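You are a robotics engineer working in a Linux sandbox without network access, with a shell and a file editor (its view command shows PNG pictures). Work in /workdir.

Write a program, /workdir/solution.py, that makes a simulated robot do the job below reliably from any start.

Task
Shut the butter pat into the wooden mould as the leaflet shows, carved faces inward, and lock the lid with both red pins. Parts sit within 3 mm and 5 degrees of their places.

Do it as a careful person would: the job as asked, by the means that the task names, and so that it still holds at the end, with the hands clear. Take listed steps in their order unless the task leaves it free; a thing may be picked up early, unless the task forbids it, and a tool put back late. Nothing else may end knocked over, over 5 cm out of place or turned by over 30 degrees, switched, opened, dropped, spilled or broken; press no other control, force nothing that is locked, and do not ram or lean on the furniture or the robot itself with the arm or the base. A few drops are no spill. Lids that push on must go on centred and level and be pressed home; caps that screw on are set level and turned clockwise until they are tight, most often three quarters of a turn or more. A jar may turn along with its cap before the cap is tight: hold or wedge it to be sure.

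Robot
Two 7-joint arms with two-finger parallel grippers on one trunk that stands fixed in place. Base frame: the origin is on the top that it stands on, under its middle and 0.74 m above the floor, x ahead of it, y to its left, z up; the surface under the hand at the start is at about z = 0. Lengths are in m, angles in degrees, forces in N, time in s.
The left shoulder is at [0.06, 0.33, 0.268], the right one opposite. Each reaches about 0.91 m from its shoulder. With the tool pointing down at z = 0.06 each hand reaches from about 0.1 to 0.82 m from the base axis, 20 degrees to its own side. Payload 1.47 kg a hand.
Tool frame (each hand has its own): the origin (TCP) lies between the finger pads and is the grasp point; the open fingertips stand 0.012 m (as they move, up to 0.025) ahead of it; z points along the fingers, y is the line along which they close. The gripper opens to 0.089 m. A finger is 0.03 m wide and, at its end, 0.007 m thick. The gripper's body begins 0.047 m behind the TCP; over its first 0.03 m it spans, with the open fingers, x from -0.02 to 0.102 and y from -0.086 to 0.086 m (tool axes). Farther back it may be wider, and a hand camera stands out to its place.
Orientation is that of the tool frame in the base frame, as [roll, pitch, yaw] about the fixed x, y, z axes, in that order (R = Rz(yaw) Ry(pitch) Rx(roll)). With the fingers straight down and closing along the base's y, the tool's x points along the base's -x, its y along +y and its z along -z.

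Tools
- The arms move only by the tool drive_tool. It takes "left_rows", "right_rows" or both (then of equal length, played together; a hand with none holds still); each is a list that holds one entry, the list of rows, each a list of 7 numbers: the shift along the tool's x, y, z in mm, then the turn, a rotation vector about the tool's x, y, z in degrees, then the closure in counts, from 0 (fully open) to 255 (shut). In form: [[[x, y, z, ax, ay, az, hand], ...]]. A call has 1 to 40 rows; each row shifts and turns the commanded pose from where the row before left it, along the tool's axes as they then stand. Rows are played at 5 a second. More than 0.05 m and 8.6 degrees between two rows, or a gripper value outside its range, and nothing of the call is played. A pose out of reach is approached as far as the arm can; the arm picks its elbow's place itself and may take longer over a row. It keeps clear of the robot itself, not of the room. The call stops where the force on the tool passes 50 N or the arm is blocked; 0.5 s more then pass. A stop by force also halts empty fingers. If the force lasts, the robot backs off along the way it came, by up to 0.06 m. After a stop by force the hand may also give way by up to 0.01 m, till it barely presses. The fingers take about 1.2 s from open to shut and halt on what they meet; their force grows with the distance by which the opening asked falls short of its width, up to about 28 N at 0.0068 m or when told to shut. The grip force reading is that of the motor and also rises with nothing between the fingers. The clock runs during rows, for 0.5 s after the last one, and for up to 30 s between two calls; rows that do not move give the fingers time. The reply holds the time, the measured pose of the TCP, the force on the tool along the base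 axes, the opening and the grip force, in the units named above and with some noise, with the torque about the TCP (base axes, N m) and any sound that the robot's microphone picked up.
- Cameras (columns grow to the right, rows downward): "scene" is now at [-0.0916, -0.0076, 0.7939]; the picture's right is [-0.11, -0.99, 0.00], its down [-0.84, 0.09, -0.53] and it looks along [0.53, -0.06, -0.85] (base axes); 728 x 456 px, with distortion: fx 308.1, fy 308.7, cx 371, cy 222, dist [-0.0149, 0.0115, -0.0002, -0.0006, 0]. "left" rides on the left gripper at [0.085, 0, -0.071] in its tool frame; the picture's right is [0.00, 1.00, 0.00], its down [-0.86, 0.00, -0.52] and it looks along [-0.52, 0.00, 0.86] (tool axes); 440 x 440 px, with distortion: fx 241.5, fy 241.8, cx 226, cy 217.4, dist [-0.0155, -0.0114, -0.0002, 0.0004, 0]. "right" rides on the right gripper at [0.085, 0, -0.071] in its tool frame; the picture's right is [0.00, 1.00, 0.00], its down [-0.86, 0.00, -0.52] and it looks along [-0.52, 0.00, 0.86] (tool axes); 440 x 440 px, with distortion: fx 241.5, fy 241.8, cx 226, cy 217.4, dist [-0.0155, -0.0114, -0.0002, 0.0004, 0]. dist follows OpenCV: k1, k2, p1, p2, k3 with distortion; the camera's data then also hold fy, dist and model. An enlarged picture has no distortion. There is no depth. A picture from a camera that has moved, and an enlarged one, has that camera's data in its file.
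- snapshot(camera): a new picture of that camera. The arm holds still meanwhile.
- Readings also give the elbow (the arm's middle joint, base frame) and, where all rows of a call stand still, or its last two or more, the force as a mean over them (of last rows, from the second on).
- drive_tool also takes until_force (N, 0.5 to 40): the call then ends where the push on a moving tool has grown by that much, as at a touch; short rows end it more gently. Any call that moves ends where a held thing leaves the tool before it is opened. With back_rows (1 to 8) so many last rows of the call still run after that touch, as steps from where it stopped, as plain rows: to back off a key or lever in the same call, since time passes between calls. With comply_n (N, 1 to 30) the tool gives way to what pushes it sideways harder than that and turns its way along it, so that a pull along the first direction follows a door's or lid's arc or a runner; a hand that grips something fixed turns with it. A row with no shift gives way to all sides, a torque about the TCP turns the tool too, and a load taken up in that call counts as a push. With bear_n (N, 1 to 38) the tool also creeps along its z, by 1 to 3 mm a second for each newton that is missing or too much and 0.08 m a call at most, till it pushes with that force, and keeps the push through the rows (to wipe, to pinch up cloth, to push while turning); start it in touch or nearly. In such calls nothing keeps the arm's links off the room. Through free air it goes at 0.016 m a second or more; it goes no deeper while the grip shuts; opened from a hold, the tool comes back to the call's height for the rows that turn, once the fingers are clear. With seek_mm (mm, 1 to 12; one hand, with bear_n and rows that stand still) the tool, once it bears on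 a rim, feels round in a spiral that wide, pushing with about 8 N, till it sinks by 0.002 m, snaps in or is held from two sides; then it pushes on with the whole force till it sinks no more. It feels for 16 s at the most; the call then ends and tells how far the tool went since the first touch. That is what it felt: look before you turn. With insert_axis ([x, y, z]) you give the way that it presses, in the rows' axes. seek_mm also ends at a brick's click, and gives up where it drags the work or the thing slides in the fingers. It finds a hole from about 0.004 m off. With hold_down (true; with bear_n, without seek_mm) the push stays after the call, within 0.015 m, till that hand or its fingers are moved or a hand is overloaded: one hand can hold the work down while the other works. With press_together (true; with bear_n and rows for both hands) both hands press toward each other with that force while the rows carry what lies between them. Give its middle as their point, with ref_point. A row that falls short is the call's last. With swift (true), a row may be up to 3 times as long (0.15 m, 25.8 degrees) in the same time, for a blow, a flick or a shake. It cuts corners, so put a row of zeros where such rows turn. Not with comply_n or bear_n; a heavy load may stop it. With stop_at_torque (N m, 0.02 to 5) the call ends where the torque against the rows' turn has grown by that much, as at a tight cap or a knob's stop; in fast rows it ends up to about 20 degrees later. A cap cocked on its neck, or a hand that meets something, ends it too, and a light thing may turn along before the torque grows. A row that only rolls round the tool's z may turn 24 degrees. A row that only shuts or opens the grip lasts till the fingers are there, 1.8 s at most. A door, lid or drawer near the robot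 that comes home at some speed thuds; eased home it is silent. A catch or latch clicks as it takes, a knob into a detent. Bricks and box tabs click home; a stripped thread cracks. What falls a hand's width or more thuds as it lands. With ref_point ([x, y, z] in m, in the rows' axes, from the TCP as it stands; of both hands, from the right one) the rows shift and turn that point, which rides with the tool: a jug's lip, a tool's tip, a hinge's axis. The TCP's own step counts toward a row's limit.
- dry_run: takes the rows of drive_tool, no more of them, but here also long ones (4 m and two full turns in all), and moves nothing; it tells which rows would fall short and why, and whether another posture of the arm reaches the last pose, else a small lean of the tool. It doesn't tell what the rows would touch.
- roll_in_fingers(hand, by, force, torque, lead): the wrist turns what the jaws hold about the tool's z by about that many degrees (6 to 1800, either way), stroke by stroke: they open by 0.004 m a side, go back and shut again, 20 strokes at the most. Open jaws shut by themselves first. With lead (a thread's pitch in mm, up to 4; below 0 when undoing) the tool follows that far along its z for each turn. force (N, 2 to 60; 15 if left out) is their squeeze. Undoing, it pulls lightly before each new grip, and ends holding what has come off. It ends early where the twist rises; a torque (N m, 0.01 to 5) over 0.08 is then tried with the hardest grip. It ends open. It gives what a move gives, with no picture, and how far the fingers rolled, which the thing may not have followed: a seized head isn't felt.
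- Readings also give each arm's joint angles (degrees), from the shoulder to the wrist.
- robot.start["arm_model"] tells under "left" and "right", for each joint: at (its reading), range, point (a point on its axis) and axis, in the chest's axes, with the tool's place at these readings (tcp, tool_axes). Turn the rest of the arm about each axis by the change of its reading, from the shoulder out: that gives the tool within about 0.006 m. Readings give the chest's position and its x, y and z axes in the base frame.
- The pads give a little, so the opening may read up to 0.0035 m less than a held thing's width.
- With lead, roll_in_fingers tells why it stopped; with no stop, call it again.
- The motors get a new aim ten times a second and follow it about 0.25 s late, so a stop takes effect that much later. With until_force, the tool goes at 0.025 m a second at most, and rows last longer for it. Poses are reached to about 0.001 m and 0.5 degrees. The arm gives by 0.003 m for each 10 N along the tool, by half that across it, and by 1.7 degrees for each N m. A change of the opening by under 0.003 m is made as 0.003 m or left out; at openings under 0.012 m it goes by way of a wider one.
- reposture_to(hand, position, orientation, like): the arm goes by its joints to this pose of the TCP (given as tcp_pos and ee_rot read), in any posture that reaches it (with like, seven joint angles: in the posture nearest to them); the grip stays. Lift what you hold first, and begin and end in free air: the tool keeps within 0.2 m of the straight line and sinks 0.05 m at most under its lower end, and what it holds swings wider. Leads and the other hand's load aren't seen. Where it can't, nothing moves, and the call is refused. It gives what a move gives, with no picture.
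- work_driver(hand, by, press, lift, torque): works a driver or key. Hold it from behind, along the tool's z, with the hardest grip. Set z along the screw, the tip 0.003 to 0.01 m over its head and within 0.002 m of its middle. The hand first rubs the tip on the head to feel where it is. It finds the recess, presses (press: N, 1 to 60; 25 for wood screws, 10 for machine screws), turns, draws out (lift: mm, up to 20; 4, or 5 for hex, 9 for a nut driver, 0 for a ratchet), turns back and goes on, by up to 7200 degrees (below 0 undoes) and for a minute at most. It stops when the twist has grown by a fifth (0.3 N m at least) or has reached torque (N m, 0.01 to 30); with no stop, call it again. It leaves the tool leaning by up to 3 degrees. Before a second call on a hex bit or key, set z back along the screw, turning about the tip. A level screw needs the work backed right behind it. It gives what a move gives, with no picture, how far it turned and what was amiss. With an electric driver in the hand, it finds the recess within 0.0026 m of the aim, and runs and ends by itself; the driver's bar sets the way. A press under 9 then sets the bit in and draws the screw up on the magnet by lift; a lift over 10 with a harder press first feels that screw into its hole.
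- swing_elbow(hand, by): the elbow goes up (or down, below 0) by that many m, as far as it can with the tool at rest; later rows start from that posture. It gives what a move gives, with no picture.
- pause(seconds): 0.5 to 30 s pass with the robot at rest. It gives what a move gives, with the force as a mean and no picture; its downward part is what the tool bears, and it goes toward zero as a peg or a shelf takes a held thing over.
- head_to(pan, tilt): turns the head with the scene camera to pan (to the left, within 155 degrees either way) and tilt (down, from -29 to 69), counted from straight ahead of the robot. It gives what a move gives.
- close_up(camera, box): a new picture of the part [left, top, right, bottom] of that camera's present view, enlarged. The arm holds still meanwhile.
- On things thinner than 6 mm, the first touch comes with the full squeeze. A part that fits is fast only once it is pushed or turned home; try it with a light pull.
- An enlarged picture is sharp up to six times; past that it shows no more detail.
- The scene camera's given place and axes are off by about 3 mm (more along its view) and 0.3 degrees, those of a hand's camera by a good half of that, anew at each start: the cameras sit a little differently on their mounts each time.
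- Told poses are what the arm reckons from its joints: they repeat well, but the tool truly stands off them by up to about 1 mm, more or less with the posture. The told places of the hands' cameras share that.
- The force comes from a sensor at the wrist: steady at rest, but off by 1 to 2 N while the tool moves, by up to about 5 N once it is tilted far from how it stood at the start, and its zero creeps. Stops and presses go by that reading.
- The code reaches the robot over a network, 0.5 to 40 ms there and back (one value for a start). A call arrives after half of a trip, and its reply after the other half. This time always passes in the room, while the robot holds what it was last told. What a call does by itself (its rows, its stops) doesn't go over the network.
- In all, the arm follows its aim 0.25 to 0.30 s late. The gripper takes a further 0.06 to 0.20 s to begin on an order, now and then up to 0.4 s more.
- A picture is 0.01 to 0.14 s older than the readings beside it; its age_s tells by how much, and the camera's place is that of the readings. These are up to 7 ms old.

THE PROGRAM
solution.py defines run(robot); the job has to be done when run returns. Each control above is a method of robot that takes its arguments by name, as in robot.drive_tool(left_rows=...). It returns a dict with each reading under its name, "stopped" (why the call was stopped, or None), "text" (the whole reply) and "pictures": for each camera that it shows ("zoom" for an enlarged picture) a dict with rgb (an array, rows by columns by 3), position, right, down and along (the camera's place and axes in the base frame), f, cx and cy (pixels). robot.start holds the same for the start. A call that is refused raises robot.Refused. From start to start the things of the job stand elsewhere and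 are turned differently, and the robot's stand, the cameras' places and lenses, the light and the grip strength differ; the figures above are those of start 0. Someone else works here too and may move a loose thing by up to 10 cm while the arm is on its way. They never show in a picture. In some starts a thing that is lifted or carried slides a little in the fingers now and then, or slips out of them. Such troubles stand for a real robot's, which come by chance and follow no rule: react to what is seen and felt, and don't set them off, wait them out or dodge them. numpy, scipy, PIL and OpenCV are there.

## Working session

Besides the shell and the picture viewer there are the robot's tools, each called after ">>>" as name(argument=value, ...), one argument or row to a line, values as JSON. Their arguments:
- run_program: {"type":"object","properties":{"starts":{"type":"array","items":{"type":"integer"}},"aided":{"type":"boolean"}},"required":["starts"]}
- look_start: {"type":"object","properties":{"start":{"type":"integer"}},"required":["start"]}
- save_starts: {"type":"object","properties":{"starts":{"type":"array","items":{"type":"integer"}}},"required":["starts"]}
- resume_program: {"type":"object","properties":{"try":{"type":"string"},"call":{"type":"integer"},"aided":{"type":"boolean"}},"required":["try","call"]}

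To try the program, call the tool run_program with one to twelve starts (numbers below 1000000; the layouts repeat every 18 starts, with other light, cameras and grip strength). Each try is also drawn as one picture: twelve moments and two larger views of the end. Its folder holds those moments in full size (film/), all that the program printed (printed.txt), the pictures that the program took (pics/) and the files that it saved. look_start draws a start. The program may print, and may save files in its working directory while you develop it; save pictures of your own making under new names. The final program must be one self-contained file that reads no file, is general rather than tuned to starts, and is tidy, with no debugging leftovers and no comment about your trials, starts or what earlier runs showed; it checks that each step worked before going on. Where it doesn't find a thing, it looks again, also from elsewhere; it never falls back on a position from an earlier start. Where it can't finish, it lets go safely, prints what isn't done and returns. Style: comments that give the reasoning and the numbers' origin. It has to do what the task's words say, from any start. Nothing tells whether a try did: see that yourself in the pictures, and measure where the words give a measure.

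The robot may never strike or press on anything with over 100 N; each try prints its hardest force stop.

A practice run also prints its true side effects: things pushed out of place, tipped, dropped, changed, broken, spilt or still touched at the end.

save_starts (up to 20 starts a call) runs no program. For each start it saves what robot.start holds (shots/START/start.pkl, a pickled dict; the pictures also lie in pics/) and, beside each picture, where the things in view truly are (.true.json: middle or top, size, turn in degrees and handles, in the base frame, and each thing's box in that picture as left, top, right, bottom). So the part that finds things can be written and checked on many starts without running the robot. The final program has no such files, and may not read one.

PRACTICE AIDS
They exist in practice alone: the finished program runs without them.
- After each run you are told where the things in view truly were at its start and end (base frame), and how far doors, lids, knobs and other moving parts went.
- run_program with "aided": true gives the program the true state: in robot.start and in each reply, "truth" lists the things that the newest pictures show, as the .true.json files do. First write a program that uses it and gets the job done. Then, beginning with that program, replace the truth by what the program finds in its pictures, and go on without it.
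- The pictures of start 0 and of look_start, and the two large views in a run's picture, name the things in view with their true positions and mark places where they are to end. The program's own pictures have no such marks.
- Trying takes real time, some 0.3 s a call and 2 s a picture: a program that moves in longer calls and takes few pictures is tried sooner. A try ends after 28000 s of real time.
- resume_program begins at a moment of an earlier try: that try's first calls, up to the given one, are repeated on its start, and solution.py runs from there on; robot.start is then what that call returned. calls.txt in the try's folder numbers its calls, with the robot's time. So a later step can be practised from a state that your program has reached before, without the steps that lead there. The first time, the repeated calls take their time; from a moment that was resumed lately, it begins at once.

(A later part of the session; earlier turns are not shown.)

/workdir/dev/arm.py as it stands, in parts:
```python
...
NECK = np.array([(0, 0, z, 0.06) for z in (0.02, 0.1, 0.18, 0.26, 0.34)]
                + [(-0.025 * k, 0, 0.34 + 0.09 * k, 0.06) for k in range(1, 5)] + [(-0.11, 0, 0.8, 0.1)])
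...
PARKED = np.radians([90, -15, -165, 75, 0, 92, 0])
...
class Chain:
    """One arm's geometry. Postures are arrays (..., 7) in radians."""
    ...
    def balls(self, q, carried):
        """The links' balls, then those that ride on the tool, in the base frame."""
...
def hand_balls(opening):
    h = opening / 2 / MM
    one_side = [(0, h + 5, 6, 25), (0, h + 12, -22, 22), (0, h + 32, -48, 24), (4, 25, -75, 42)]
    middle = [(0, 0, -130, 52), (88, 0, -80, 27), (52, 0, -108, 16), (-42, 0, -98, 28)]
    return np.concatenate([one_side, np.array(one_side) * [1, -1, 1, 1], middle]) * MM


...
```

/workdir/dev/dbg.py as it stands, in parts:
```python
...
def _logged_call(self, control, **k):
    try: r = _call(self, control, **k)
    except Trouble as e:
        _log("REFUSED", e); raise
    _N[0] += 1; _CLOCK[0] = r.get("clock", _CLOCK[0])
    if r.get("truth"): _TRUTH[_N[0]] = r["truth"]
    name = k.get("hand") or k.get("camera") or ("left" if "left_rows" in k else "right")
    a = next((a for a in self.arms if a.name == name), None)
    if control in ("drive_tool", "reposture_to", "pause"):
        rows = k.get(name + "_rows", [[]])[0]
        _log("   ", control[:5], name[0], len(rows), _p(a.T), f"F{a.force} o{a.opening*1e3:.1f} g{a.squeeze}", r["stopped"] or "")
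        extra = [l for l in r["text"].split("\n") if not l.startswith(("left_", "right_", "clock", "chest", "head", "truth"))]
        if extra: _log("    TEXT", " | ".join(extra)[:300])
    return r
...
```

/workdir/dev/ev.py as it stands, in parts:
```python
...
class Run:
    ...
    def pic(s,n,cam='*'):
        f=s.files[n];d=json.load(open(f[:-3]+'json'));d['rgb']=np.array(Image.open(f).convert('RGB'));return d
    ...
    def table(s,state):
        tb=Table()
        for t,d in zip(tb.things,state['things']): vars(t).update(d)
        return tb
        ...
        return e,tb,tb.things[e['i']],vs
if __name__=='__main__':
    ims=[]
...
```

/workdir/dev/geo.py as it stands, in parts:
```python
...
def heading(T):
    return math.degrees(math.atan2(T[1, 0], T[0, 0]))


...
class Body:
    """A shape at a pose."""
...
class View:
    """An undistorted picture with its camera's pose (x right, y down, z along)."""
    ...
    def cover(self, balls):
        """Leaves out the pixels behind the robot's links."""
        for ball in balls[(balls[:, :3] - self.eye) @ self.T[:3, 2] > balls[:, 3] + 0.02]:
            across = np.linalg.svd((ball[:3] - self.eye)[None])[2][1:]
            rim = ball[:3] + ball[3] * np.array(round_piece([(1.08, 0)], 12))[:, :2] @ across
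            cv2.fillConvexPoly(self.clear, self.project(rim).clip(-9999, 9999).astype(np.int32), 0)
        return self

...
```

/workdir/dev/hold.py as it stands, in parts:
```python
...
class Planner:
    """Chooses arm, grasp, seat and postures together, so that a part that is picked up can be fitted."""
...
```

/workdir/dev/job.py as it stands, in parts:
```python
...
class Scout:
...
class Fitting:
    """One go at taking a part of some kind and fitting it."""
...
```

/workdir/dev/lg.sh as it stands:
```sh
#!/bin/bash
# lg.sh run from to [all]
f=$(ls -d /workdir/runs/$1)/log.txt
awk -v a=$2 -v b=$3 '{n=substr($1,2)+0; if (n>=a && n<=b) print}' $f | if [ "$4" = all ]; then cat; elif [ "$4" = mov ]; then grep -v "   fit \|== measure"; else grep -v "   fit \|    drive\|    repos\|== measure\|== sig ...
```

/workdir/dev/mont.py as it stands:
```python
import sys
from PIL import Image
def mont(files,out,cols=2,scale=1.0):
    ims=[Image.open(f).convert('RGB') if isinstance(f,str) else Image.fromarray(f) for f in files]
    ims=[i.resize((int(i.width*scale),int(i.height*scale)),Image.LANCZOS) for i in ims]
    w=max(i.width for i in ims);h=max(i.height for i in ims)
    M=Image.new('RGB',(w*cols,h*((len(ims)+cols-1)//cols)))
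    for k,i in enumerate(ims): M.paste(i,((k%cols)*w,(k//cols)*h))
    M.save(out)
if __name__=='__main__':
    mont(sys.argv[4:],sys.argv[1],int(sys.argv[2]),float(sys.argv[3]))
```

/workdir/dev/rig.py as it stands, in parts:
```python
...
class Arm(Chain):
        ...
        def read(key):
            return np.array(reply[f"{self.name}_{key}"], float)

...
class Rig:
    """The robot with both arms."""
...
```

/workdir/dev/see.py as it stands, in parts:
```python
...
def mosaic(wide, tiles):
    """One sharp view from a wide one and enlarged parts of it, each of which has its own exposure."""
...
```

View /workdir/runs/010_start2/film.png

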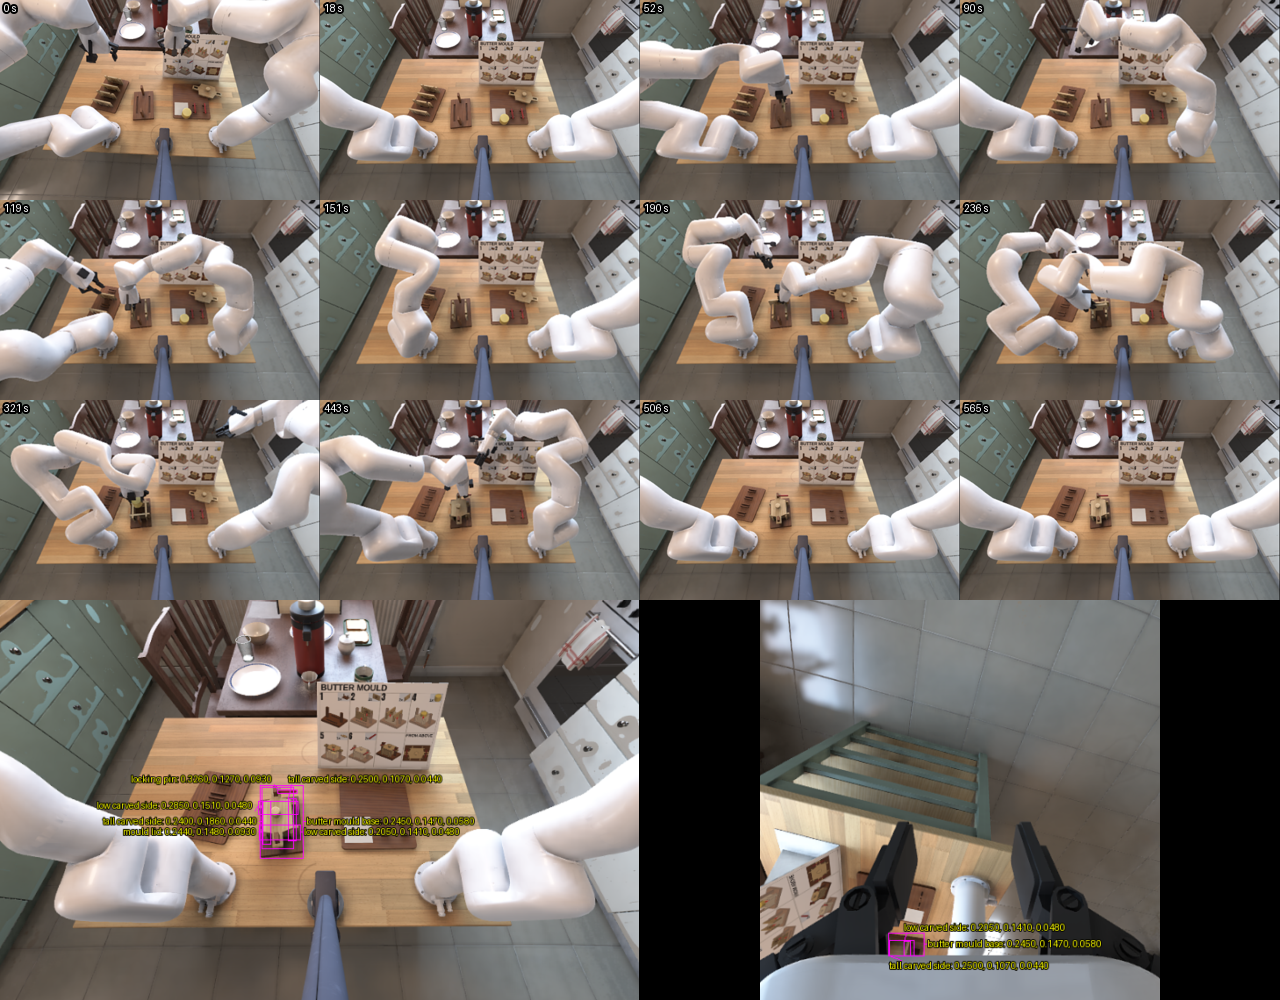

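```bash
cd /workdir; dev/lg.sh 010_start2 235 325 | grep -v "== go\|withdraw"; dev/lg.sh 010_start2 326 350 all | grep -v "    drive" | head -70
```

```text
[236 309s] == bring butter
[240 322s] == insert butter
[242 322s]   slid [ 1.78  0.64 -0.25 -0.25 -0.31  0.  ] off seat [  1.26  -0.68 120.09  -0.34   0.06  -0.19] m0.66
[243 325s] == pass_gate butter 0.06
[247 328s]   slid [-0.26 -0.2  -1.37 -0.22  0.4  -0.  ] off seat [-0.79 -0.19 68.02 -0.47  0.36 -0.23] m0.70
[257 336s]   slid [-0.14 -0.13 -0.41 -0.34  0.41 -0.  ] off seat [ 0.05 -0.61 25.53 -0.36  0.39  0.02] m0.87
[258 338s] == release butter
[261 342s] == check butter
[264 342s]   off seat [ 1.65 -0.79  0.92 -0.12 -0.1  -0.03] m0.90
[264 342s]   off seat [ 1.65 -0.79  0.92 -0.12 -0.1  -0.03] m0.90
[264 342s] == run lid
[264 342s] == approach lid
[274 364s] == pick lid 
[278 372s] == bring lid
[282 382s] == insert lid
[284 382s]   slid [0.99 0.45 0.21 0.17 0.06 0.22] off seat [-0.06 -0.   72.53 -0.04 -0.51  0.63] m0.85
[285 383s] == pass_gate lid 0.037
[290 385s]   slid [ 0.41 -0.34  0.29  2.13 -0.42  3.58] off seat [ 0.14 -1.12 47.38  2.15 -0.36  3.7 ] m0.86
[301 394s]   slid [-0.16 -0.01  0.26  0.28 -0.04  0.1 ] off seat [-0.45  0.95  0.22  0.18 -0.06  0.1 ] m0.88
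[301 394s] == release lid
[304 399s] == check lid
[308 399s]   off seat [-0.49  0.99  0.09  0.15 -0.06  0.04] m0.86
[308 399s]   off seat [-0.49  0.99  0.09  0.15 -0.06  0.04] m0.86
[308 399s] == run pin
[308 399s] == approach pin
[315 415s] == pick pin 
[319 422s] == bring pin
[324 435s] == insert pin
[326 435s]      fit base 1 m0.87 p0.90 s0.44 (244.0,145.0,-0.8 y6.0 t0.1) [-0.63 -0.06  0.73 -0.12 -0.32 -0.16]
[326 435s] == measure pin   
[326 435s]      fit pin 2 m0.94 p0.93 s0.46 (329.5,91.9,136.1 y95.7 t0.7) [-0.66 -0.7  -1.29  0.   -0.23  0.25]
[326 435s]      fit pin 2 m0.94 p0.93 s0.46 (329.6,91.9,136.2 y95.9 t0.7) [-0.01 -0.05  0.06 -0.    0.11  0.11]
[326 435s]   slid [-0.67 -0.76 -1.23 -0.   -0.12  0.36] off seat [-61.97   0.08  42.36   0.01  -0.53  -0.25] m0.94
[327 436s]     TEXT left joints allow a turn about the tool's z of: [360.0, -40.0]
[327 436s] == pass_gate pin 0.05
[328 438s]     TEXT left joints allow a turn about the tool's z of: [360.0, -40.0]
[328 438s] == sight pin
[329 438s]      fit base 1 m0.92 p0.92 s0.19 (244.4,144.9,-1.2 y6.2 t0.4) [-0.16 -0.19  0.3   0.06  0.06  0.11]
[330 438s]      fit base 2 m0.92 p0.93 s0.12 (244.4,144.9,-1.1 y6.2 t0.5) [-0.07 -0.02  0.14 -0.03  0.04 -0.01]
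[331 438s]      fit base 1 m0.87 p0.88 s0.38 (243.9,144.8,-0.8 y6.0 t0.2) [-0.45 -0.04  0.29 -0.14 -0.37 -0.21]
[331 438s] == measure pin   
[331 438s]      fit pin 2 m0.95 p0.94 s0.41 (328.9,93.4,94.9 y96.3 t0.5) [-0.47  0.04  0.1   0.    0.13 -0.05]
[331 438s]      fit pin 3 m0.95 p0.95 s0.44 (328.9,93.4,95.0 y96.3 t0.5) [-0.04 -0.02  0.04 -0.    0.03 -0.03]
[331 438s]   slid [-0.51  0.01  0.15 -0.    0.16 -0.08] off seat [-60.32   0.37   0.83   0.01   0.06   0.07] m0.95
[332 440s]     TEXT left joints allow a turn about the tool's z of: [360.0, -40.0]
[333 440s]     TEXT left joints allow a turn about the tool's z of: [360.0, -40.0]
[334 441s]     TEXT left joints allow a turn about the tool's z of: [360.0, -40.0]
[335 442s]     TEXT left joints allow a turn about the tool's z of: [360.0, -40.0]
[336 443s]     TEXT left joints allow a turn about the tool's z of: [360.0, -40.0]
[337 444s]     TEXT left joints allow a turn about the tool's z of: [360.0, -40.0]
[338 445s]     TEXT left joints allow a turn about the tool's z of: [350.0, -40.0]
[338 445s] == sight pin
[339 445s]      fit base 1 m0.73 p0.78 s0.26 (244.1,144.4,-1.4 y5.8 t0.6) [-0.37 -0.42 -0.33 -0.03  0.12 -0.38]
[339 445s]      fit base 1 m0.69 p0.74 s0.26 (244.4,144.6,-1.0 y6.2 t0.4) [-0.05 -0.29 -1.02  0.03  0.4  -0.01]
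[339 445s]      fit base 1 m0.34 p0.33 s0.30 (243.4,160.9,-0.2 y-4.2 t0.2) [-0.82 -2.05 -0.24 -0.09  0.15 -0.45]
[339 445s]      fit base 1 m0.37 p0.46 s0.15 (248.4,124.5,-0.2 y8.4 t0.1) [-0.04 -0.41 -0.23 -0.01  0.07  0.19]
[340 445s]      fit base 2 m0.76 p0.80 s0.17 (244.1,144.4,-1.4 y5.8 t0.6) [-0.   -0.03  0.06 -0.04  0.01  0.  ]
[341 445s]      fit base 1 m0.87 p0.89 s0.38 (243.9,144.9,-0.8 y6.0 t0.2) [-0.13  0.52  0.53  0.01 -0.41  0.18]
[341 445s] == measure pin   
[341 445s]      fit pin 2 m0.90 p0.93 s0.25 (325.9,120.2,93.6 y96.0 t1.1) [-0.63  0.41 -0.67 -0.    0.84 -0.25]
[341 445s]      fit pin 3 m0.93 p0.94 s0.21 (325.9,120.2,93.7 y96.0 t1.0) [-0.01 -0.04  0.11 -0.   -0.16 -0.  ]
[341 445s]   slid [-0.64  0.37 -0.56 -0.    0.68 -0.25] off seat [-32.53   0.08  -0.01  -0.12   0.77   0.19] m0.93
[341 445s] == release pin
[342 448s]     TEXT left joints allow a turn about the tool's z of: [350.0, -40.0]
[342 448s] == push_pin pin
[343 451s]     TEXT left joints allow a turn about the tool's z of: [320.0, -30.0]
[344 452s]     TEXT left joints allow a turn about the tool's z of: [320.0, -30.0]
[345 453s]     TEXT left joints allow a turn about the tool's z of: [320.0, -30.0]
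[346 454s]     TEXT left joints allow a turn about the tool's z of: [320.0, -30.0] | stopped in row 4 (left hand): the force on the tool changed by as much as was asked; the commanded pose n
[347 454s]      fit base 1 m0.49 p0.51 s0.11 (244.9,143.8,-1.0 y7.1 t0.6) [ 0.73 -0.74  0.38  0.02 -0.05  1.28]
[347 454s]      fit base 1 m0.81 p0.79 s0.09 (244.4,147.6,-0.7 y7.1 t0.2) [-1.71 -0.62 -0.65  0.03  0.18  1.27]
[347 454s]      fit base 1 m0.42 p0.34 s0.08 (255.9,148.9,-0.0 y7.4 t0.1) [-0.33 -1.45 -0.03  0.1   0.    1.6 ]
[347 454s]      fit base 1 m0.30 p0.32 s0.08 (238.0,161.2,0.1 y-3.0 t0.0) [-0.12  0.73  0.06  0.01 -0.01 -0.84]
[347 454s] TROUBLE in push_pin the base isn't where it was seen
[347 454s] TROUBLE in run the base isn't where it was seen
[347 454s] PRINT ! Go 1 at a pin failed: the base isn't where it was seen
[347 454s] == undo pin
[347 454s] == withdraw pin
[348 457s]     TEXT left joints allow a turn about the tool's z of: [360.0, -30.0]
[349 459s]     TEXT left joints allow a turn about the tool's z of: [360.0, -30.0]
[349 459s] == survey 
[350 461s]     repos l 0 (426.6,203.8,195.3 y88.0 t9.1) F[-0.2  0.4 -0.9] o0.0 g22.9 
```

```bash
cd /workdir; sed -i 's/"clock", "chest", "head", "truth"))\]/"clock", "chest", "head", "truth", "left joints", "right joints", "stopped"))]/' dev/dbg.py; dev/lg.sh 010_start2 341 347 all | grep "drive"; dev/lg.sh 010_start2 400 422 mov | grep -v TEXT | tail -32; python3 dev/ev.py 010_start2:341:pin 010_start2:347:base
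```

```text
[342 448s]     drive l 1 (325.6,121.8,113.7 y96.0 t0.5) F[ 0.   0.3 -0.7] o19.5 g0.0 
[343 451s]     drive l 12 (331.9,63.1,113.1 y95.9 t0.5) F[-0.4  0.2 -0.7] o19.5 g0.1 
[344 452s]     drive l 1 (331.9,63.2,113.0 y96.0 t0.5) F[-0.1  0.6 -0.5] o0.0 g22.6 
[345 453s]     drive l 2 (331.7,65.9,103.5 y96.0 t0.5) F[-0.5  0.  -0.6] o0.0 g22.8 
[346 454s]     drive l 7 (331.0,72.9,106.2 y96.0 t0.5) F[-0.2  0.4 -0.7] o0.0 g22.5 stopped in row 4 (left hand): the force on the tool changed by as much as was asked; the commanded pose no
[408 545s]       pin (374.2,140.9,5.1 y90.6 t0.0)  
[408 545s] == withdraw pin
[409 549s]     repos l 0 (617.9,447.9,529.4 y49.4 t42.9) F[-0.2  0.7 -0.7] o9.6 g27.9 
[410 552s]     repos l 0 (329.3,93.0,155.9 y95.9 t0.6) F[-0.1  0.3 -0.2] o9.6 g28.0 
[411 552s] == survey 
[412 556s]     repos l 0 (381.6,87.8,238.8 y101.3 t2.7) F[-0.1  0.4 -0.3] o9.6 g27.4 
[413 559s]     repos l 0 (559.0,451.7,362.9 y93.1 t17.2) F[-0.4  0.4 -0.3] o9.6 g28.2 
[414 561s]     repos l 0 (327.8,876.4,417.4 y89.8 t22.2) F[-0.1  0.   0. ] o9.6 g27.9 
[415 563s]     repos l 0 (187.8,850.5,369.7 y75.4 t4.0) F[-0.2  0.5 -0.3] o9.6 g27.9 
[421 564s]       leaflet (570.3,-176.8,0.0 y-90.6 t0.0)  
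[421 564s]       board (295.3,-170.3,-1.8 y-89.4 t0.2)  
[421 564s]       rack (323.2,383.9,-1.8 y-101.8 t0.3)  
[421 564s]       base (244.1,144.4,-1.4 y5.8 t0.6)  
[421 564s]       tall side (239.8,183.7,8.8 y-174.3 t0.5)  fitted
[421 564s]       tall side (248.3,104.6,8.8 y5.9 t0.9)  fitted
[421 564s]       low side (203.4,139.2,17.4 y-83.6 t1.0)  fitted
[421 564s]       low side (284.7,148.6,16.2 y95.5 t0.6)  fitted
[421 564s]       lid (244.2,145.5,66.7 y5.9 t0.6)  fitted
[421 564s]       butter (246.0,143.8,17.5 y5.8 t0.5)  fitted
[421 564s]       pin (329.1,92.9,137.5 y95.9 t0.6)  
[421 564s]       pin (374.2,140.9,5.1 y90.6 t0.0)  
[421 564s] TROUBLE in bring the base isn't where it was seen
[421 564s] TROUBLE in run the base isn't where it was seen
[421 564s] PRINT ! Go 2 at a pin failed: the base isn't where it was seen
[421 564s] == undo pin
[421 564s] == withdraw pin
[421 564s] == put_back pin
[421 564s] REFUSED reposture_to was refused: it found no way there; nothing moved
[421 564s] TROUBLE in put_back reposture_to was refused: it found no way there; nothing moved
[421 564s] TROUBLE in undo reposture_to was refused: it found no way there; nothing moved
[421 564s] PRINT Not done: pin, pin; reposture_to was refused: it found no way there; nothing moved.
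[421 564s] real time 1946.4416189193726 cpu 97.605935146
```

View /workdir/pics/a.png

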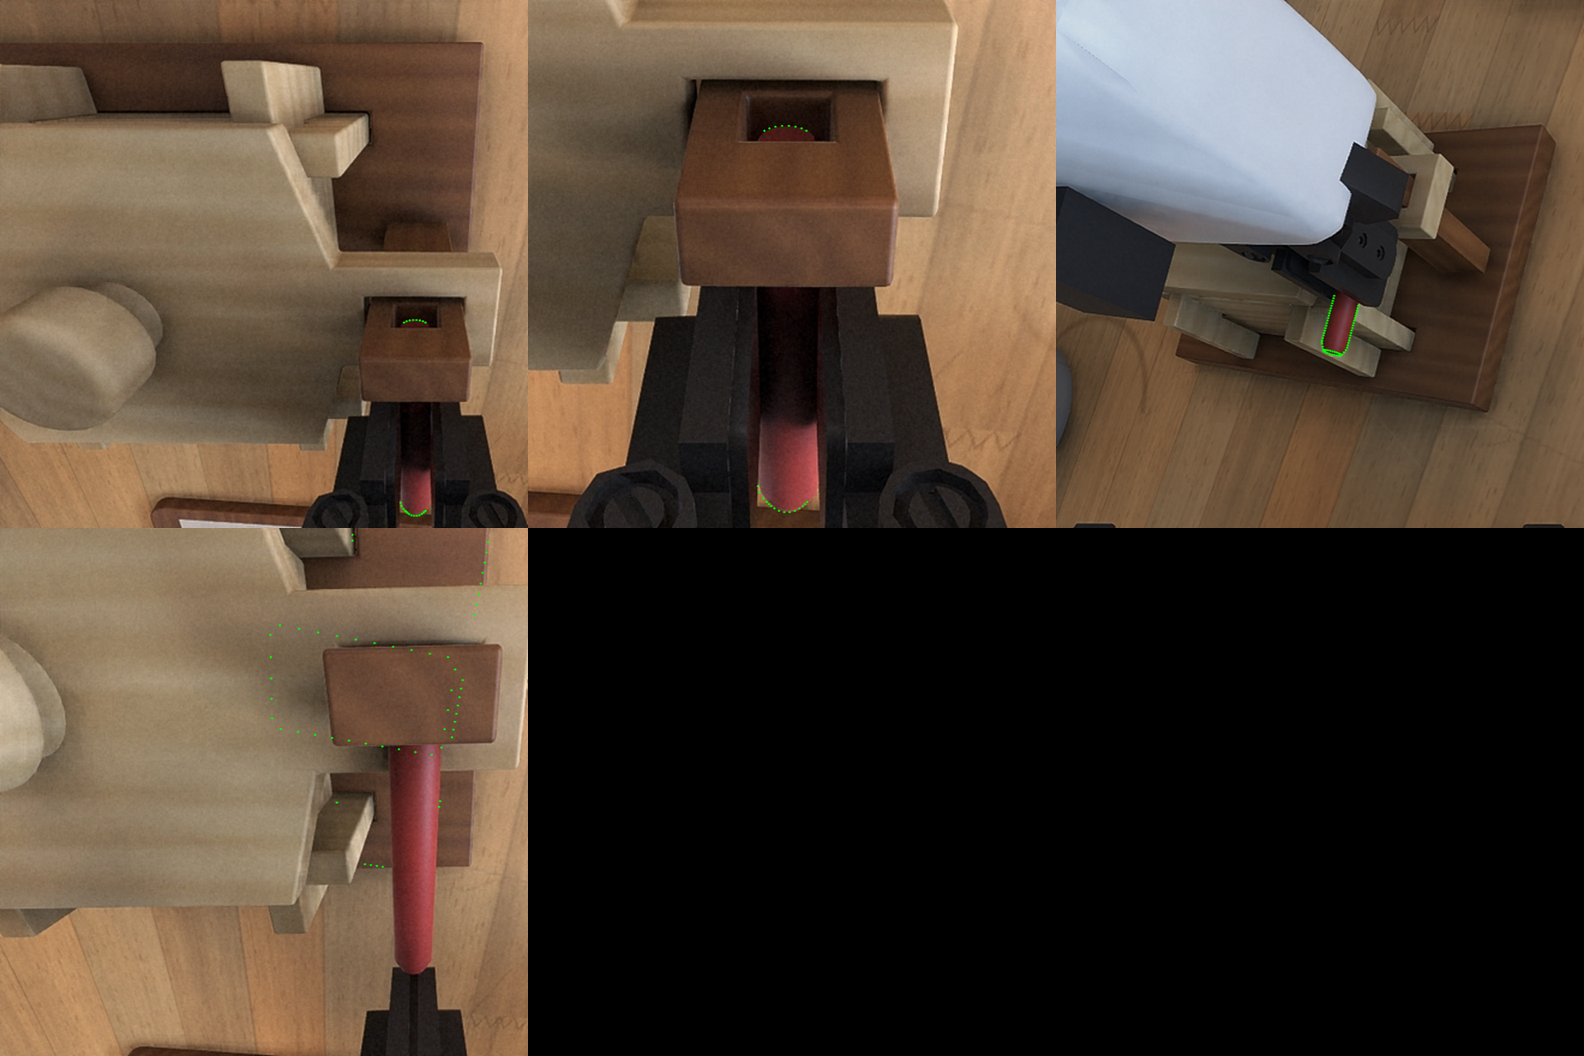

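```bash
cd /workdir; dev/lg.sh 010_start3 178 192 mov | grep -v TEXT| head -24; echo ...; dev/lg.sh 010_start3 262 288 | head -20; echo ...; dev/lg.sh 010_start3 360 376 mov | grep -v "TEXT\|None" | head -30;  echo ...; dev/lg.sh 010_start3 428 440 mov | grep -v TEXT | head -24
```

```text
[178 224s]     repos l 0 (332.8,851.7,398.7 y49.7 t16.5) F[-0.2  0.   0.4] o18.4 g0.0 
[179 226s]     repos l 0 (188.4,850.4,370.5 y75.5 t4.3) F[0.  0.1 0.2] o18.4 g0.1 
[180 229s]     repos r 0 (601.3,226.6,419.1 y-179.2 t39.1) F[-0.1  0.5 -0.2] o30.0 g0.0 
[181 231s]     repos r 0 (226.1,409.4,148.9 y-106.6 t21.9) F[ 0.2  0.2 -0.3] o30.0 g0.0 
[183 231s] == pick low side 
[184 232s]     drive r 1 (227.4,414.9,128.4 y-106.6 t21.9) F[ 0.1  0.1 -0.2] o30.0 g0.2 
[185 235s]     drive r 11 (232.9,434.9,77.0 y-106.6 t21.9) F[0.1 0.3 0. ] o30.0 g0.1 
[186 237s]     drive r 1 (232.8,435.0,76.8 y-106.6 t21.9) F[ 0.1  0.1 -0.1] o10.1 g28.2 
[187 239s]     drive r 6 (232.7,434.3,106.2 y-106.6 t21.8) F[ 0.1 -0.2 -0.3] o10.1 g28.2 
[187 239s] == bring low side
[187 239s] == withdraw low side
[188 241s]     drive r 6 (232.9,434.6,136.4 y-106.6 t21.9) F[ 0.2  0.  -0.5] o10.1 g28.0 
[189 245s]     drive r 15 (231.4,434.0,206.2 y-106.6 t21.9) F[ 0.4  0.  -0.4] o10.1 g27.4 
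[190 246s]     repos l 0 (187.5,850.5,370.0 y75.5 t4.3) F[-0.2  0.   0. ] o18.4 g0.1 
[190 246s] TROUBLE in bring no free way for the right arm
[190 246s] TROUBLE in run no free way for the right arm
[190 246s] PRINT ! Go 1 at a low side failed: no free way for the right arm
[190 246s] == undo low side
[190 246s] == withdraw low side
[191 249s]     drive r 1 (231.7,433.9,206.7 y-106.6 t21.8) F[ 0.2  0.1 -0.5] o10.1 g28.0 
[192 250s]     drive r 1 (231.8,433.9,206.7 y-106.6 t21.8) F[ 0.2  0.1 -0.4] o10.1 g28.1 
[192 250s] == put_back low side
...
[263 324s]   off seat [-0.57 -0.25  0.27  0.06  0.15  0.11] m0.92
[263 324s]   off seat [-0.57 -0.25  0.27  0.06  0.15  0.11] m0.92
[263 324s] == run butter
[263 324s] == approach butter
[271 355s] == pick butter 
[275 363s] == bring butter
[275 363s] == withdraw butter
[285 385s] == insert butter
[287 385s] TROUBLE in measure the butter isn't where it should be
[287 385s] TROUBLE in sight the butter isn't where it should be
[287 385s] TROUBLE in insert the butter isn't where it should be
[287 385s] TROUBLE in run the butter isn't where it should be
[287 385s] PRINT ! Go 1 at a butter failed: the butter isn't where it should be
[287 385s] == undo butter
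[287 385s] == withdraw butter
...
[361 505s] == pick lid 
[362 506s]     drive r 1 (387.6,-282.2,121.3 y157.2 t0.2) F[-0.1  0.3  0. ] o55.3 g0.0 
[363 508s]     drive r 11 (388.0,-281.3,65.9 y157.2 t0.2) F[0.2 0.  0.3] o55.3 g0.1 
[364 510s]     drive r 1 (388.0,-281.4,66.0 y157.2 t0.1) F[0.5 0.2 0.2] o30.0 g27.7 
[365 511s]     drive r 6 (387.4,-281.7,96.3 y157.2 t0.1) F[-0.1  0.3 -1.1] o30.0 g28.3 
[365 511s] == bring lid
[366 515s]     drive r 22 (328.3,-25.4,195.8 y121.4 t0.1) F[ 0.1  0.  -0.1] o0.0 g17.6 stopped in row 15 (right hand): the held thing left the tool; the commanded pose is now the measured on
[366 515s] TROUBLE in bring the right hand was stopped: stopped in row 15 (right hand): the held thing left the tool; the commanded pose is now the measured one
[366 515s] TROUBLE in run the right hand was stopped: stopped in row 15 (right hand): the held thing left the tool; the commanded pose is now the measured one
[366 515s] PRINT ! Go 1 at a lid failed: the right hand was stopped: stopped in row 15 (right hand): the held thing left the tool; the commanded pose is now the measured one
[366 515s] == undo lid
[366 515s] == withdraw lid
[366 515s] == survey 
[367 517s]     repos r 0 (598.8,-377.5,335.8 y46.0 t16.5) F[-0.1  0.5  0.1] o0.0 g20.9 
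[368 519s]     repos r 0 (399.6,-863.8,447.1 y-28.6 t26.7) F[0.2 0.3 0.2] o0.0 g21.0 
[369 521s]     repos r 0 (189.1,-849.4,369.8 y-75.4 t4.1) F[0.3 0.2 0. ] o0.0 g21.1 
[375 522s]       leaflet (607.4,-281.1,-0.5 y-84.2 t0.0)  
[375 522s]       board (305.7,-232.5,-1.1 y-104.6 t0.1)  
[375 522s]       rack (324.2,428.2,-0.8 y-106.4 t0.2)  
[375 522s]       base (285.7,157.3,-1.5 y5.9 t0.3)  
[375 522s]       tall side (281.4,197.1,8.6 y-173.7 t0.4)  fitted
[375 522s]       tall side (290.4,117.3,8.5 y6.3 t0.4)  fitted
[375 522s]       low side (245.8,152.6,18.0 y-84.7 t0.3)  fitted
[375 522s]       low side (325.9,160.9,16.6 y96.1 t0.3)  fitted
[375 522s]       lid (361.0,-94.1,-6.3 y14.9 t10.2)  
[375 522s]       butter (288.0,157.0,17.8 y-39.4 t0.8)  fitted
[375 522s]       pin (236.1,-238.2,26.9 y165.5 t0.2)  
[375 522s]       pin (220.2,-300.9,26.9 y165.7 t0.1)  
[375 522s] == run lid
[375 522s] == approach lid
...
[428 593s] == survey 
[429 595s]     repos l 0 (566.6,453.5,336.2 y90.9 t18.7) F[-0.2  0.7 -0.1] o9.7 g28.1 
[430 597s]     repos l 0 (324.2,883.2,432.6 y90.6 t23.8) F[-0.3  0.8  0.2] o9.7 g27.8 
[431 599s]     repos l 0 (188.4,850.6,369.8 y75.3 t4.1) F[0.1 0.3 0. ] o9.7 g27.9 
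[437 600s]       leaflet (607.4,-281.1,-0.5 y-84.2 t0.0)  
[437 600s]       board (308.9,-232.3,-1.0 y-104.9 t0.2)  
[437 600s]       rack (324.2,428.2,-0.8 y-106.4 t0.2)  
[437 600s]       base (284.5,157.2,-1.0 y5.9 t0.1)  
[437 600s]       tall side (280.3,197.0,8.9 y-173.8 t0.3)  fitted
[437 600s]       tall side (289.1,117.2,9.2 y6.2 t0.2)  fitted
[437 600s]       low side (244.6,152.6,18.5 y-84.8 t0.4)  fitted
[437 600s]       low side (324.6,160.7,17.2 y96.0 t0.2)  fitted
[437 600s]       lid (284.7,157.3,67.3 y6.2 t0.3)  fitted
[437 600s]       butter (286.8,157.0,18.4 y-39.5 t1.1)  fitted
[437 600s]       pin (368.0,105.4,139.1 y95.8 t0.1)  
[437 600s]       pin (220.1,-300.8,26.9 y165.9 t0.1)  
[437 600s] == withdraw pin
[438 605s]     repos l 0 (350.9,745.8,407.1 y86.5 t3.7) F[ 0.  -0.2  0. ] o9.7 g28.4 
[438 605s] REFUSED reposture_to was refused: it found no way there; nothing moved
[438 605s] TROUBLE in bring reposture_to was refused: it found no way there; nothing moved
[438 605s] TROUBLE in run reposture_to was refused: it found no way there; nothing moved
[438 605s] PRINT ! Go 1 at a pin failed: reposture_to was refused: it found no way there; nothing moved
[438 605s] == undo pin
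[438 605s] == withdraw pin
```

```bash
cd /workdir; dev/lg.sh 010_start5 280 296 mov | grep -v TEXT| head -24; echo ...; dev/lg.sh 010_start5 345 364 mov | grep -v TEXT | head -30; grep "off seat" runs/010_start5/log.txt | cut -c1-150 | tail -12
```

```text
[280 370s]     drive r 1 (202.3,146.5,158.5 y22.6 t15.4) F[-0.8 -0.1 -1.2] o30.0 g28.0 
[281 371s]     drive r 1 (202.2,146.6,156.1 y22.6 t15.4) F[-0.8  0.4 -1.2] o30.0 g28.5 
[282 372s]     drive r 1 (202.4,146.7,153.7 y22.6 t15.4) F[-1.   0.2 -1.4] o30.0 g28.1 
[283 374s]     drive r 7 (202.3,147.3,122.5 y22.6 t15.4) F[-0.9  0.7  0.2] o30.0 g28.1 stopped in row 7 (right hand): the force on the tool changed by as much as was asked; the commanded pos
[283 374s] == sight lid
[287 374s]   slid [-0.11 -0.19  0.22 -0.57  0.06  0.03] off seat [ 0.44 -0.41  0.09 -0.73  0.09  0.11] m0.80
[287 374s] == release lid
[288 378s]     drive r 1 (202.3,147.2,122.5 y22.6 t15.4) F[-1.   0.2 -0.1] o54.8 g0.0 
[288 378s] == withdraw lid
[289 379s]     drive r 6 (202.2,146.9,152.5 y22.6 t15.4) F[-1.1  0.2 -0.3] o54.8 g0.0 
[290 380s]     drive r 3 (202.3,147.0,164.8 y22.6 t15.3) F[-1.   0.3 -0.4] o54.8 g0.1 
[290 380s] == check lid
[294 380s]   off seat [ 0.39 -0.36  0.27 -0.66  0.18  0.14] m0.79
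[294 380s]   off seat [ 0.39 -0.36  0.27 -0.66  0.18  0.14] m0.79
[294 380s] == run pin
[294 380s] == approach pin
[294 380s] TROUBLE in approach no hand can take the pin to its place
[294 380s] TROUBLE in run no hand can take the pin to its place
[294 380s] PRINT ! Go 1 at a pin failed: no hand can take the pin to its place
[294 380s] == undo pin
[294 380s] == survey 
[295 385s]     repos l 0 (341.4,339.2,298.4 y155.3 t57.3) F[ 0.1 -1.5  0.3] o66.5 g0.0 
[296 387s]     repos l 0 (373.9,558.9,404.8 y111.0 t15.7) F[ 0.1 -1.  -0.6] o66.5 g0.1 
...
[345 480s] == inspect     0.36
[346 484s]     repos r 0 (187.9,-849.9,369.9 y-75.2 t3.9) F[-0.3  0.2  0.1] o54.8 g0.0 
[347 486s]     repos l 0 (466.9,216.6,240.9 y-135.0 t35.9) F[ 0.5 -0.9  0.1] o66.5 g0.0 
[348 486s] == inspect     0.36
[349 492s]     repos l 0 (458.5,567.9,398.9 y-32.1 t14.8) F[ 0.  -0.4 -0.6] o66.5 g0.0 
[350 494s]     repos l 0 (188.3,850.2,369.6 y75.6 t4.1) F[-0.4 -0.2 -0.5] o66.5 g0.1 
[351 497s]     repos r 0 (660.0,-373.1,592.1 y-4.8 t45.5) F[-0.4 -0.3 -0.4] o54.8 g0.0 
[352 500s]     repos r 0 (544.4,293.3,240.7 y44.8 t36.1) F[1.  0.6 0.4] o54.8 g0.1 
[353 500s] == inspect     0.36
[354 506s]     repos r 0 (422.0,212.0,202.8 y107.3 t13.2) F[-0.2  0.7  0.3] o54.8 g0.0 
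[355 508s]     repos r 0 (251.2,129.6,241.4 y-179.7 t36.1) F[-1.2  0.4  0. ] o54.8 g0.1 
[356 508s] == inspect     0.36
[357 513s]     repos r 0 (543.5,-205.4,241.3 y45.0 t36.0) F[0.9 0.8 0.6] o54.8 g0.0 
[358 513s] == inspect     0.36
[359 518s]     repos r 0 (571.0,-563.2,447.0 y-4.4 t46.7) F[1.2 0.4 0. ] o54.8 g0.0 
[360 520s]     repos r 0 (280.3,-902.7,458.4 y-56.4 t31.3) F[ 0.1 -0.3 -0.2] o54.8 g0.0 
[361 522s]     repos r 0 (187.6,-850.4,369.7 y-75.4 t4.2) F[0.  0.5 0.8] o54.8 g0.1 
[362 525s]     repos l 0 (561.1,597.7,677.7 y26.4 t51.4) F[ 0.   0.5 -0.8] o66.5 g0.1 
[362 525s] REFUSED reposture_to was refused: it found no way there; nothing moved
[362 525s] TROUBLE in inspect reposture_to was refused: it found no way there; nothing moved
[362 525s] TROUBLE in search reposture_to was refused: it found no way there; nothing moved
[362 525s] TROUBLE in approach reposture_to was refused: it found no way there; nothing moved
[362 525s] TROUBLE in run reposture_to was refused: it found no way there; nothing moved
[362 525s] PRINT ! Go 2 at a pin failed: reposture_to was refused: it found no way there; nothing moved
[362 525s] == undo pin
[362 525s] == survey 
[363 527s]     repos l 0 (187.9,850.3,370.5 y75.3 t4.0) F[ 0.  -0.3 -0.4] o66.5 g0.1 
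[204 240s]   off seat [-0.5   0.25  0.4   0.26 -0.15  0.04] m0.91
[204 240s]   off seat [-0.5   0.25  0.4   0.26 -0.15  0.04] m0.91
[223 300s]   slid [-1.89  1.41 -0.91 -0.34 -1.46  0.  ] off seat [ -1.04  -1.5  121.15  -0.33  -1.64   0.01] m0.74
[228 304s]   slid [-0.34 -0.54 -0.3  -0.07  0.66 -0.  ] off seat [-0.4  -0.44 69.01 -0.12  0.46 -0.04] m0.77
[238 312s]   slid [-0.28 -0.15 -0.12 -0.31  0.72 -0.  ] off seat [-0.14  0.09 25.99 -0.43  0.71  0.03] m0.75
[245 318s]   off seat [ 0.48 -0.04  0.86  0.15 -0.79  0.08] m0.96
[245 318s]   off seat [ 0.48 -0.04  0.86  0.15 -0.79  0.08] m0.96
[270 364s]   slid [ 0.06 -0.17  0.12 -0.29 -1.5   0.14] off seat [ 3.58  2.91 72.02  0.2  -1.55  0.15] m0.81
[276 367s]   slid [-0.26 -0.02  0.22 -0.16 -0.06 -0.05] off seat [-0.08  0.71 47.27 -0.01  0.07  0.06] m0.81
[287 374s]   slid [-0.11 -0.19  0.22 -0.57  0.06  0.03] off seat [ 0.44 -0.41  0.09 -0.73  0.09  0.11] m0.80
[294 380s]   off seat [ 0.39 -0.36  0.27 -0.66  0.18  0.14] m0.79
[294 380s]   off seat [ 0.39 -0.36  0.27 -0.66  0.18  0.14] m0.79
```

```bash
cd /workdir; cat >> dev/ev.py <<'EOF'
EOF
python3 - <<'EOF'
s=open('/workdir/dev/ev.py').read()
s=s.replace("if __name__=='__main__':",'''    def restore(s,n=None,name=None):
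        st=s.log['last'] if n is None else s.log['states'][n,name] if name else [v for k,v in s.log['states'].items() if k[0]==n][-1]
        class Fake: start=s.log['start']
        rig=Rig(Fake);tb=s.table(st);rig.area=st['area'];held=[t for t in tb.things if t.held]
        for a,d in zip(rig.arms,st['arms']):
            vars(a).update(d)
            if a.load is not None: a.load=Body(held[0].shape,a.load)
        sc=Scout(rig,tb,Planner(rig,tb));f=None
        if st['fitting']:
            d=st['fitting'];f=Fitting(sc,d['kind']);f.seat,f.home=d['seat'],d['home'];f.thing=None if d['thing'] is None else tb.things[d['thing']]
            f.arm,f.watcher=(next((a for a in rig.arms if a.name==d[k]),None) for k in('arm','watcher'))
        return rig,tb,sc,f
    def overview(s,n):
        """n: the last close_up call"""
        ch=[Chain(k,s.log['start']) for k in('left','right')]
        return mosaic(View(s.pic(n-4)),[View(s.pic(k)) for k in range(n-3,n+1)]).cover(np.concatenate([c.balls(PARKED,hand_balls(.03)) for c in ch]+[NECK[:5]]))
def P(T): return "None" if T is None else f"({T[0,3]*1e3:.1f},{T[1,3]*1e3:.1f},{T[2,3]*1e3:.1f} y{heading(T):.1f} t{math.degrees(math.acos(min(1,abs(T[2,2])))):.1f})"
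if __name__=='__main__':''')
open('/workdir/dev/ev.py','w').write(s)
EOF
dev/lg.sh 010_start0 296 312 | head -24;  dev/lg.sh 010_start5 296 312 | head -16; dev/lg.sh 010_start3 286 287 all | grep fit | head -8; python3 dev/ev.py 010_start3:287:butter 010_start0:293:butter
```

```text
[309 400s]       leaflet (770.6,247.5,0.2 y4.1 t0.1)  
[309 400s]       board (747.1,-31.5,1.0 y-0.2 t0.3)  
[309 400s]       rack (483.0,-96.5,-0.1 y-29.1 t0.0)  
[309 400s]       base None  
[309 400s]       tall side None  fitted
[309 400s]       tall side None  fitted
[309 400s]       low side None  fitted
[309 400s]       low side None  fitted
[309 400s]       lid (709.7,27.4,12.7 y18.7 t0.6)  
[309 400s]       butter (462.7,-95.2,11.7 y-0.0 t2.8)  
[309 400s]       pin (839.2,-97.0,27.2 y89.4 t0.0)  
[309 400s]       pin (770.7,-96.1,27.0 y84.9 t0.1)  
[309 400s] == run butter
[309 400s] == approach butter
[309 400s] == survey 
[305 397s]       leaflet (611.9,-145.2,0.0 y-87.4 t0.0)  
[305 397s]       board (302.6,-184.9,-2.2 y-85.6 t0.3)  
[305 397s]       rack (323.8,394.1,-1.6 y-76.8 t0.0)  
[305 397s]       base None  
[305 397s]       tall side None  fitted
[305 397s]       tall side None  fitted
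[305 397s]       low side None  fitted
[305 397s]       low side None  fitted
[305 397s]       lid None  fitted
[305 397s]       butter None  fitted
[305 397s]       pin (248.6,-274.9,26.9 y4.7 t0.0)  
[305 397s]       pin (243.6,-209.5,27.0 y3.0 t0.0)  
[305 397s] == run pin
[305 397s] == approach pin
[305 397s] == survey 
[312 405s]       leaflet (611.9,-145.2,0.0 y-87.4 t0.0)  
[286 385s]      fit base 1 m0.91 p0.89 s0.33 (284.8,156.3,-0.7 y5.6 t0.1) [ 0.41  0.16  0.35  0.05  0.08 -0.04]
[287 385s]      fit base 1 m0.82 p0.85 s0.53 (284.1,157.7,-1.5 y5.7 t0.1) [-0.5   1.42 -0.75  0.13 -0.11  0.11]
[287 385s]      fit butter 2 m0.19 p0.17 s0.85 (285.7,157.4,139.5 y-174.3 t1.5) [-0.87  0.03  0.79 -0.08  1.4   0.  ]
[287 385s]      fit butter 2 m0.21 p0.20 s0.56 (298.1,158.9,145.5 y-174.3 t1.6) [-1.35 -0.23  0.79 -0.01  1.47  0.  ]
[287 385s]      fit butter 2 m0.21 p0.20 s0.72 (296.1,158.9,136.0 y-174.3 t0.7) [ 0.62 -0.5  -2.7   0.31 -0.66 -0.  ]
[287 385s]      fit butter 2 m0.20 p0.17 s0.78 (295.9,158.1,132.1 y-174.3 t1.7) [ 0.88  0.29 -0.68 -0.33 -1.81 -0.  ]
[287 385s]      fit butter 2 m0.22 p0.17 s0.80 (295.9,159.0,127.8 y-174.3 t1.6) [ 0.83 -0.56  1.05  0.29 -1.66  0.  ]
[287 385s]      fit butter 2 m0.21 p0.19 s0.73 (290.4,157.2,145.0 y-174.3 t0.9) [ 0.41  0.67  0.31 -0.43 -0.94 -0.  ]
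```

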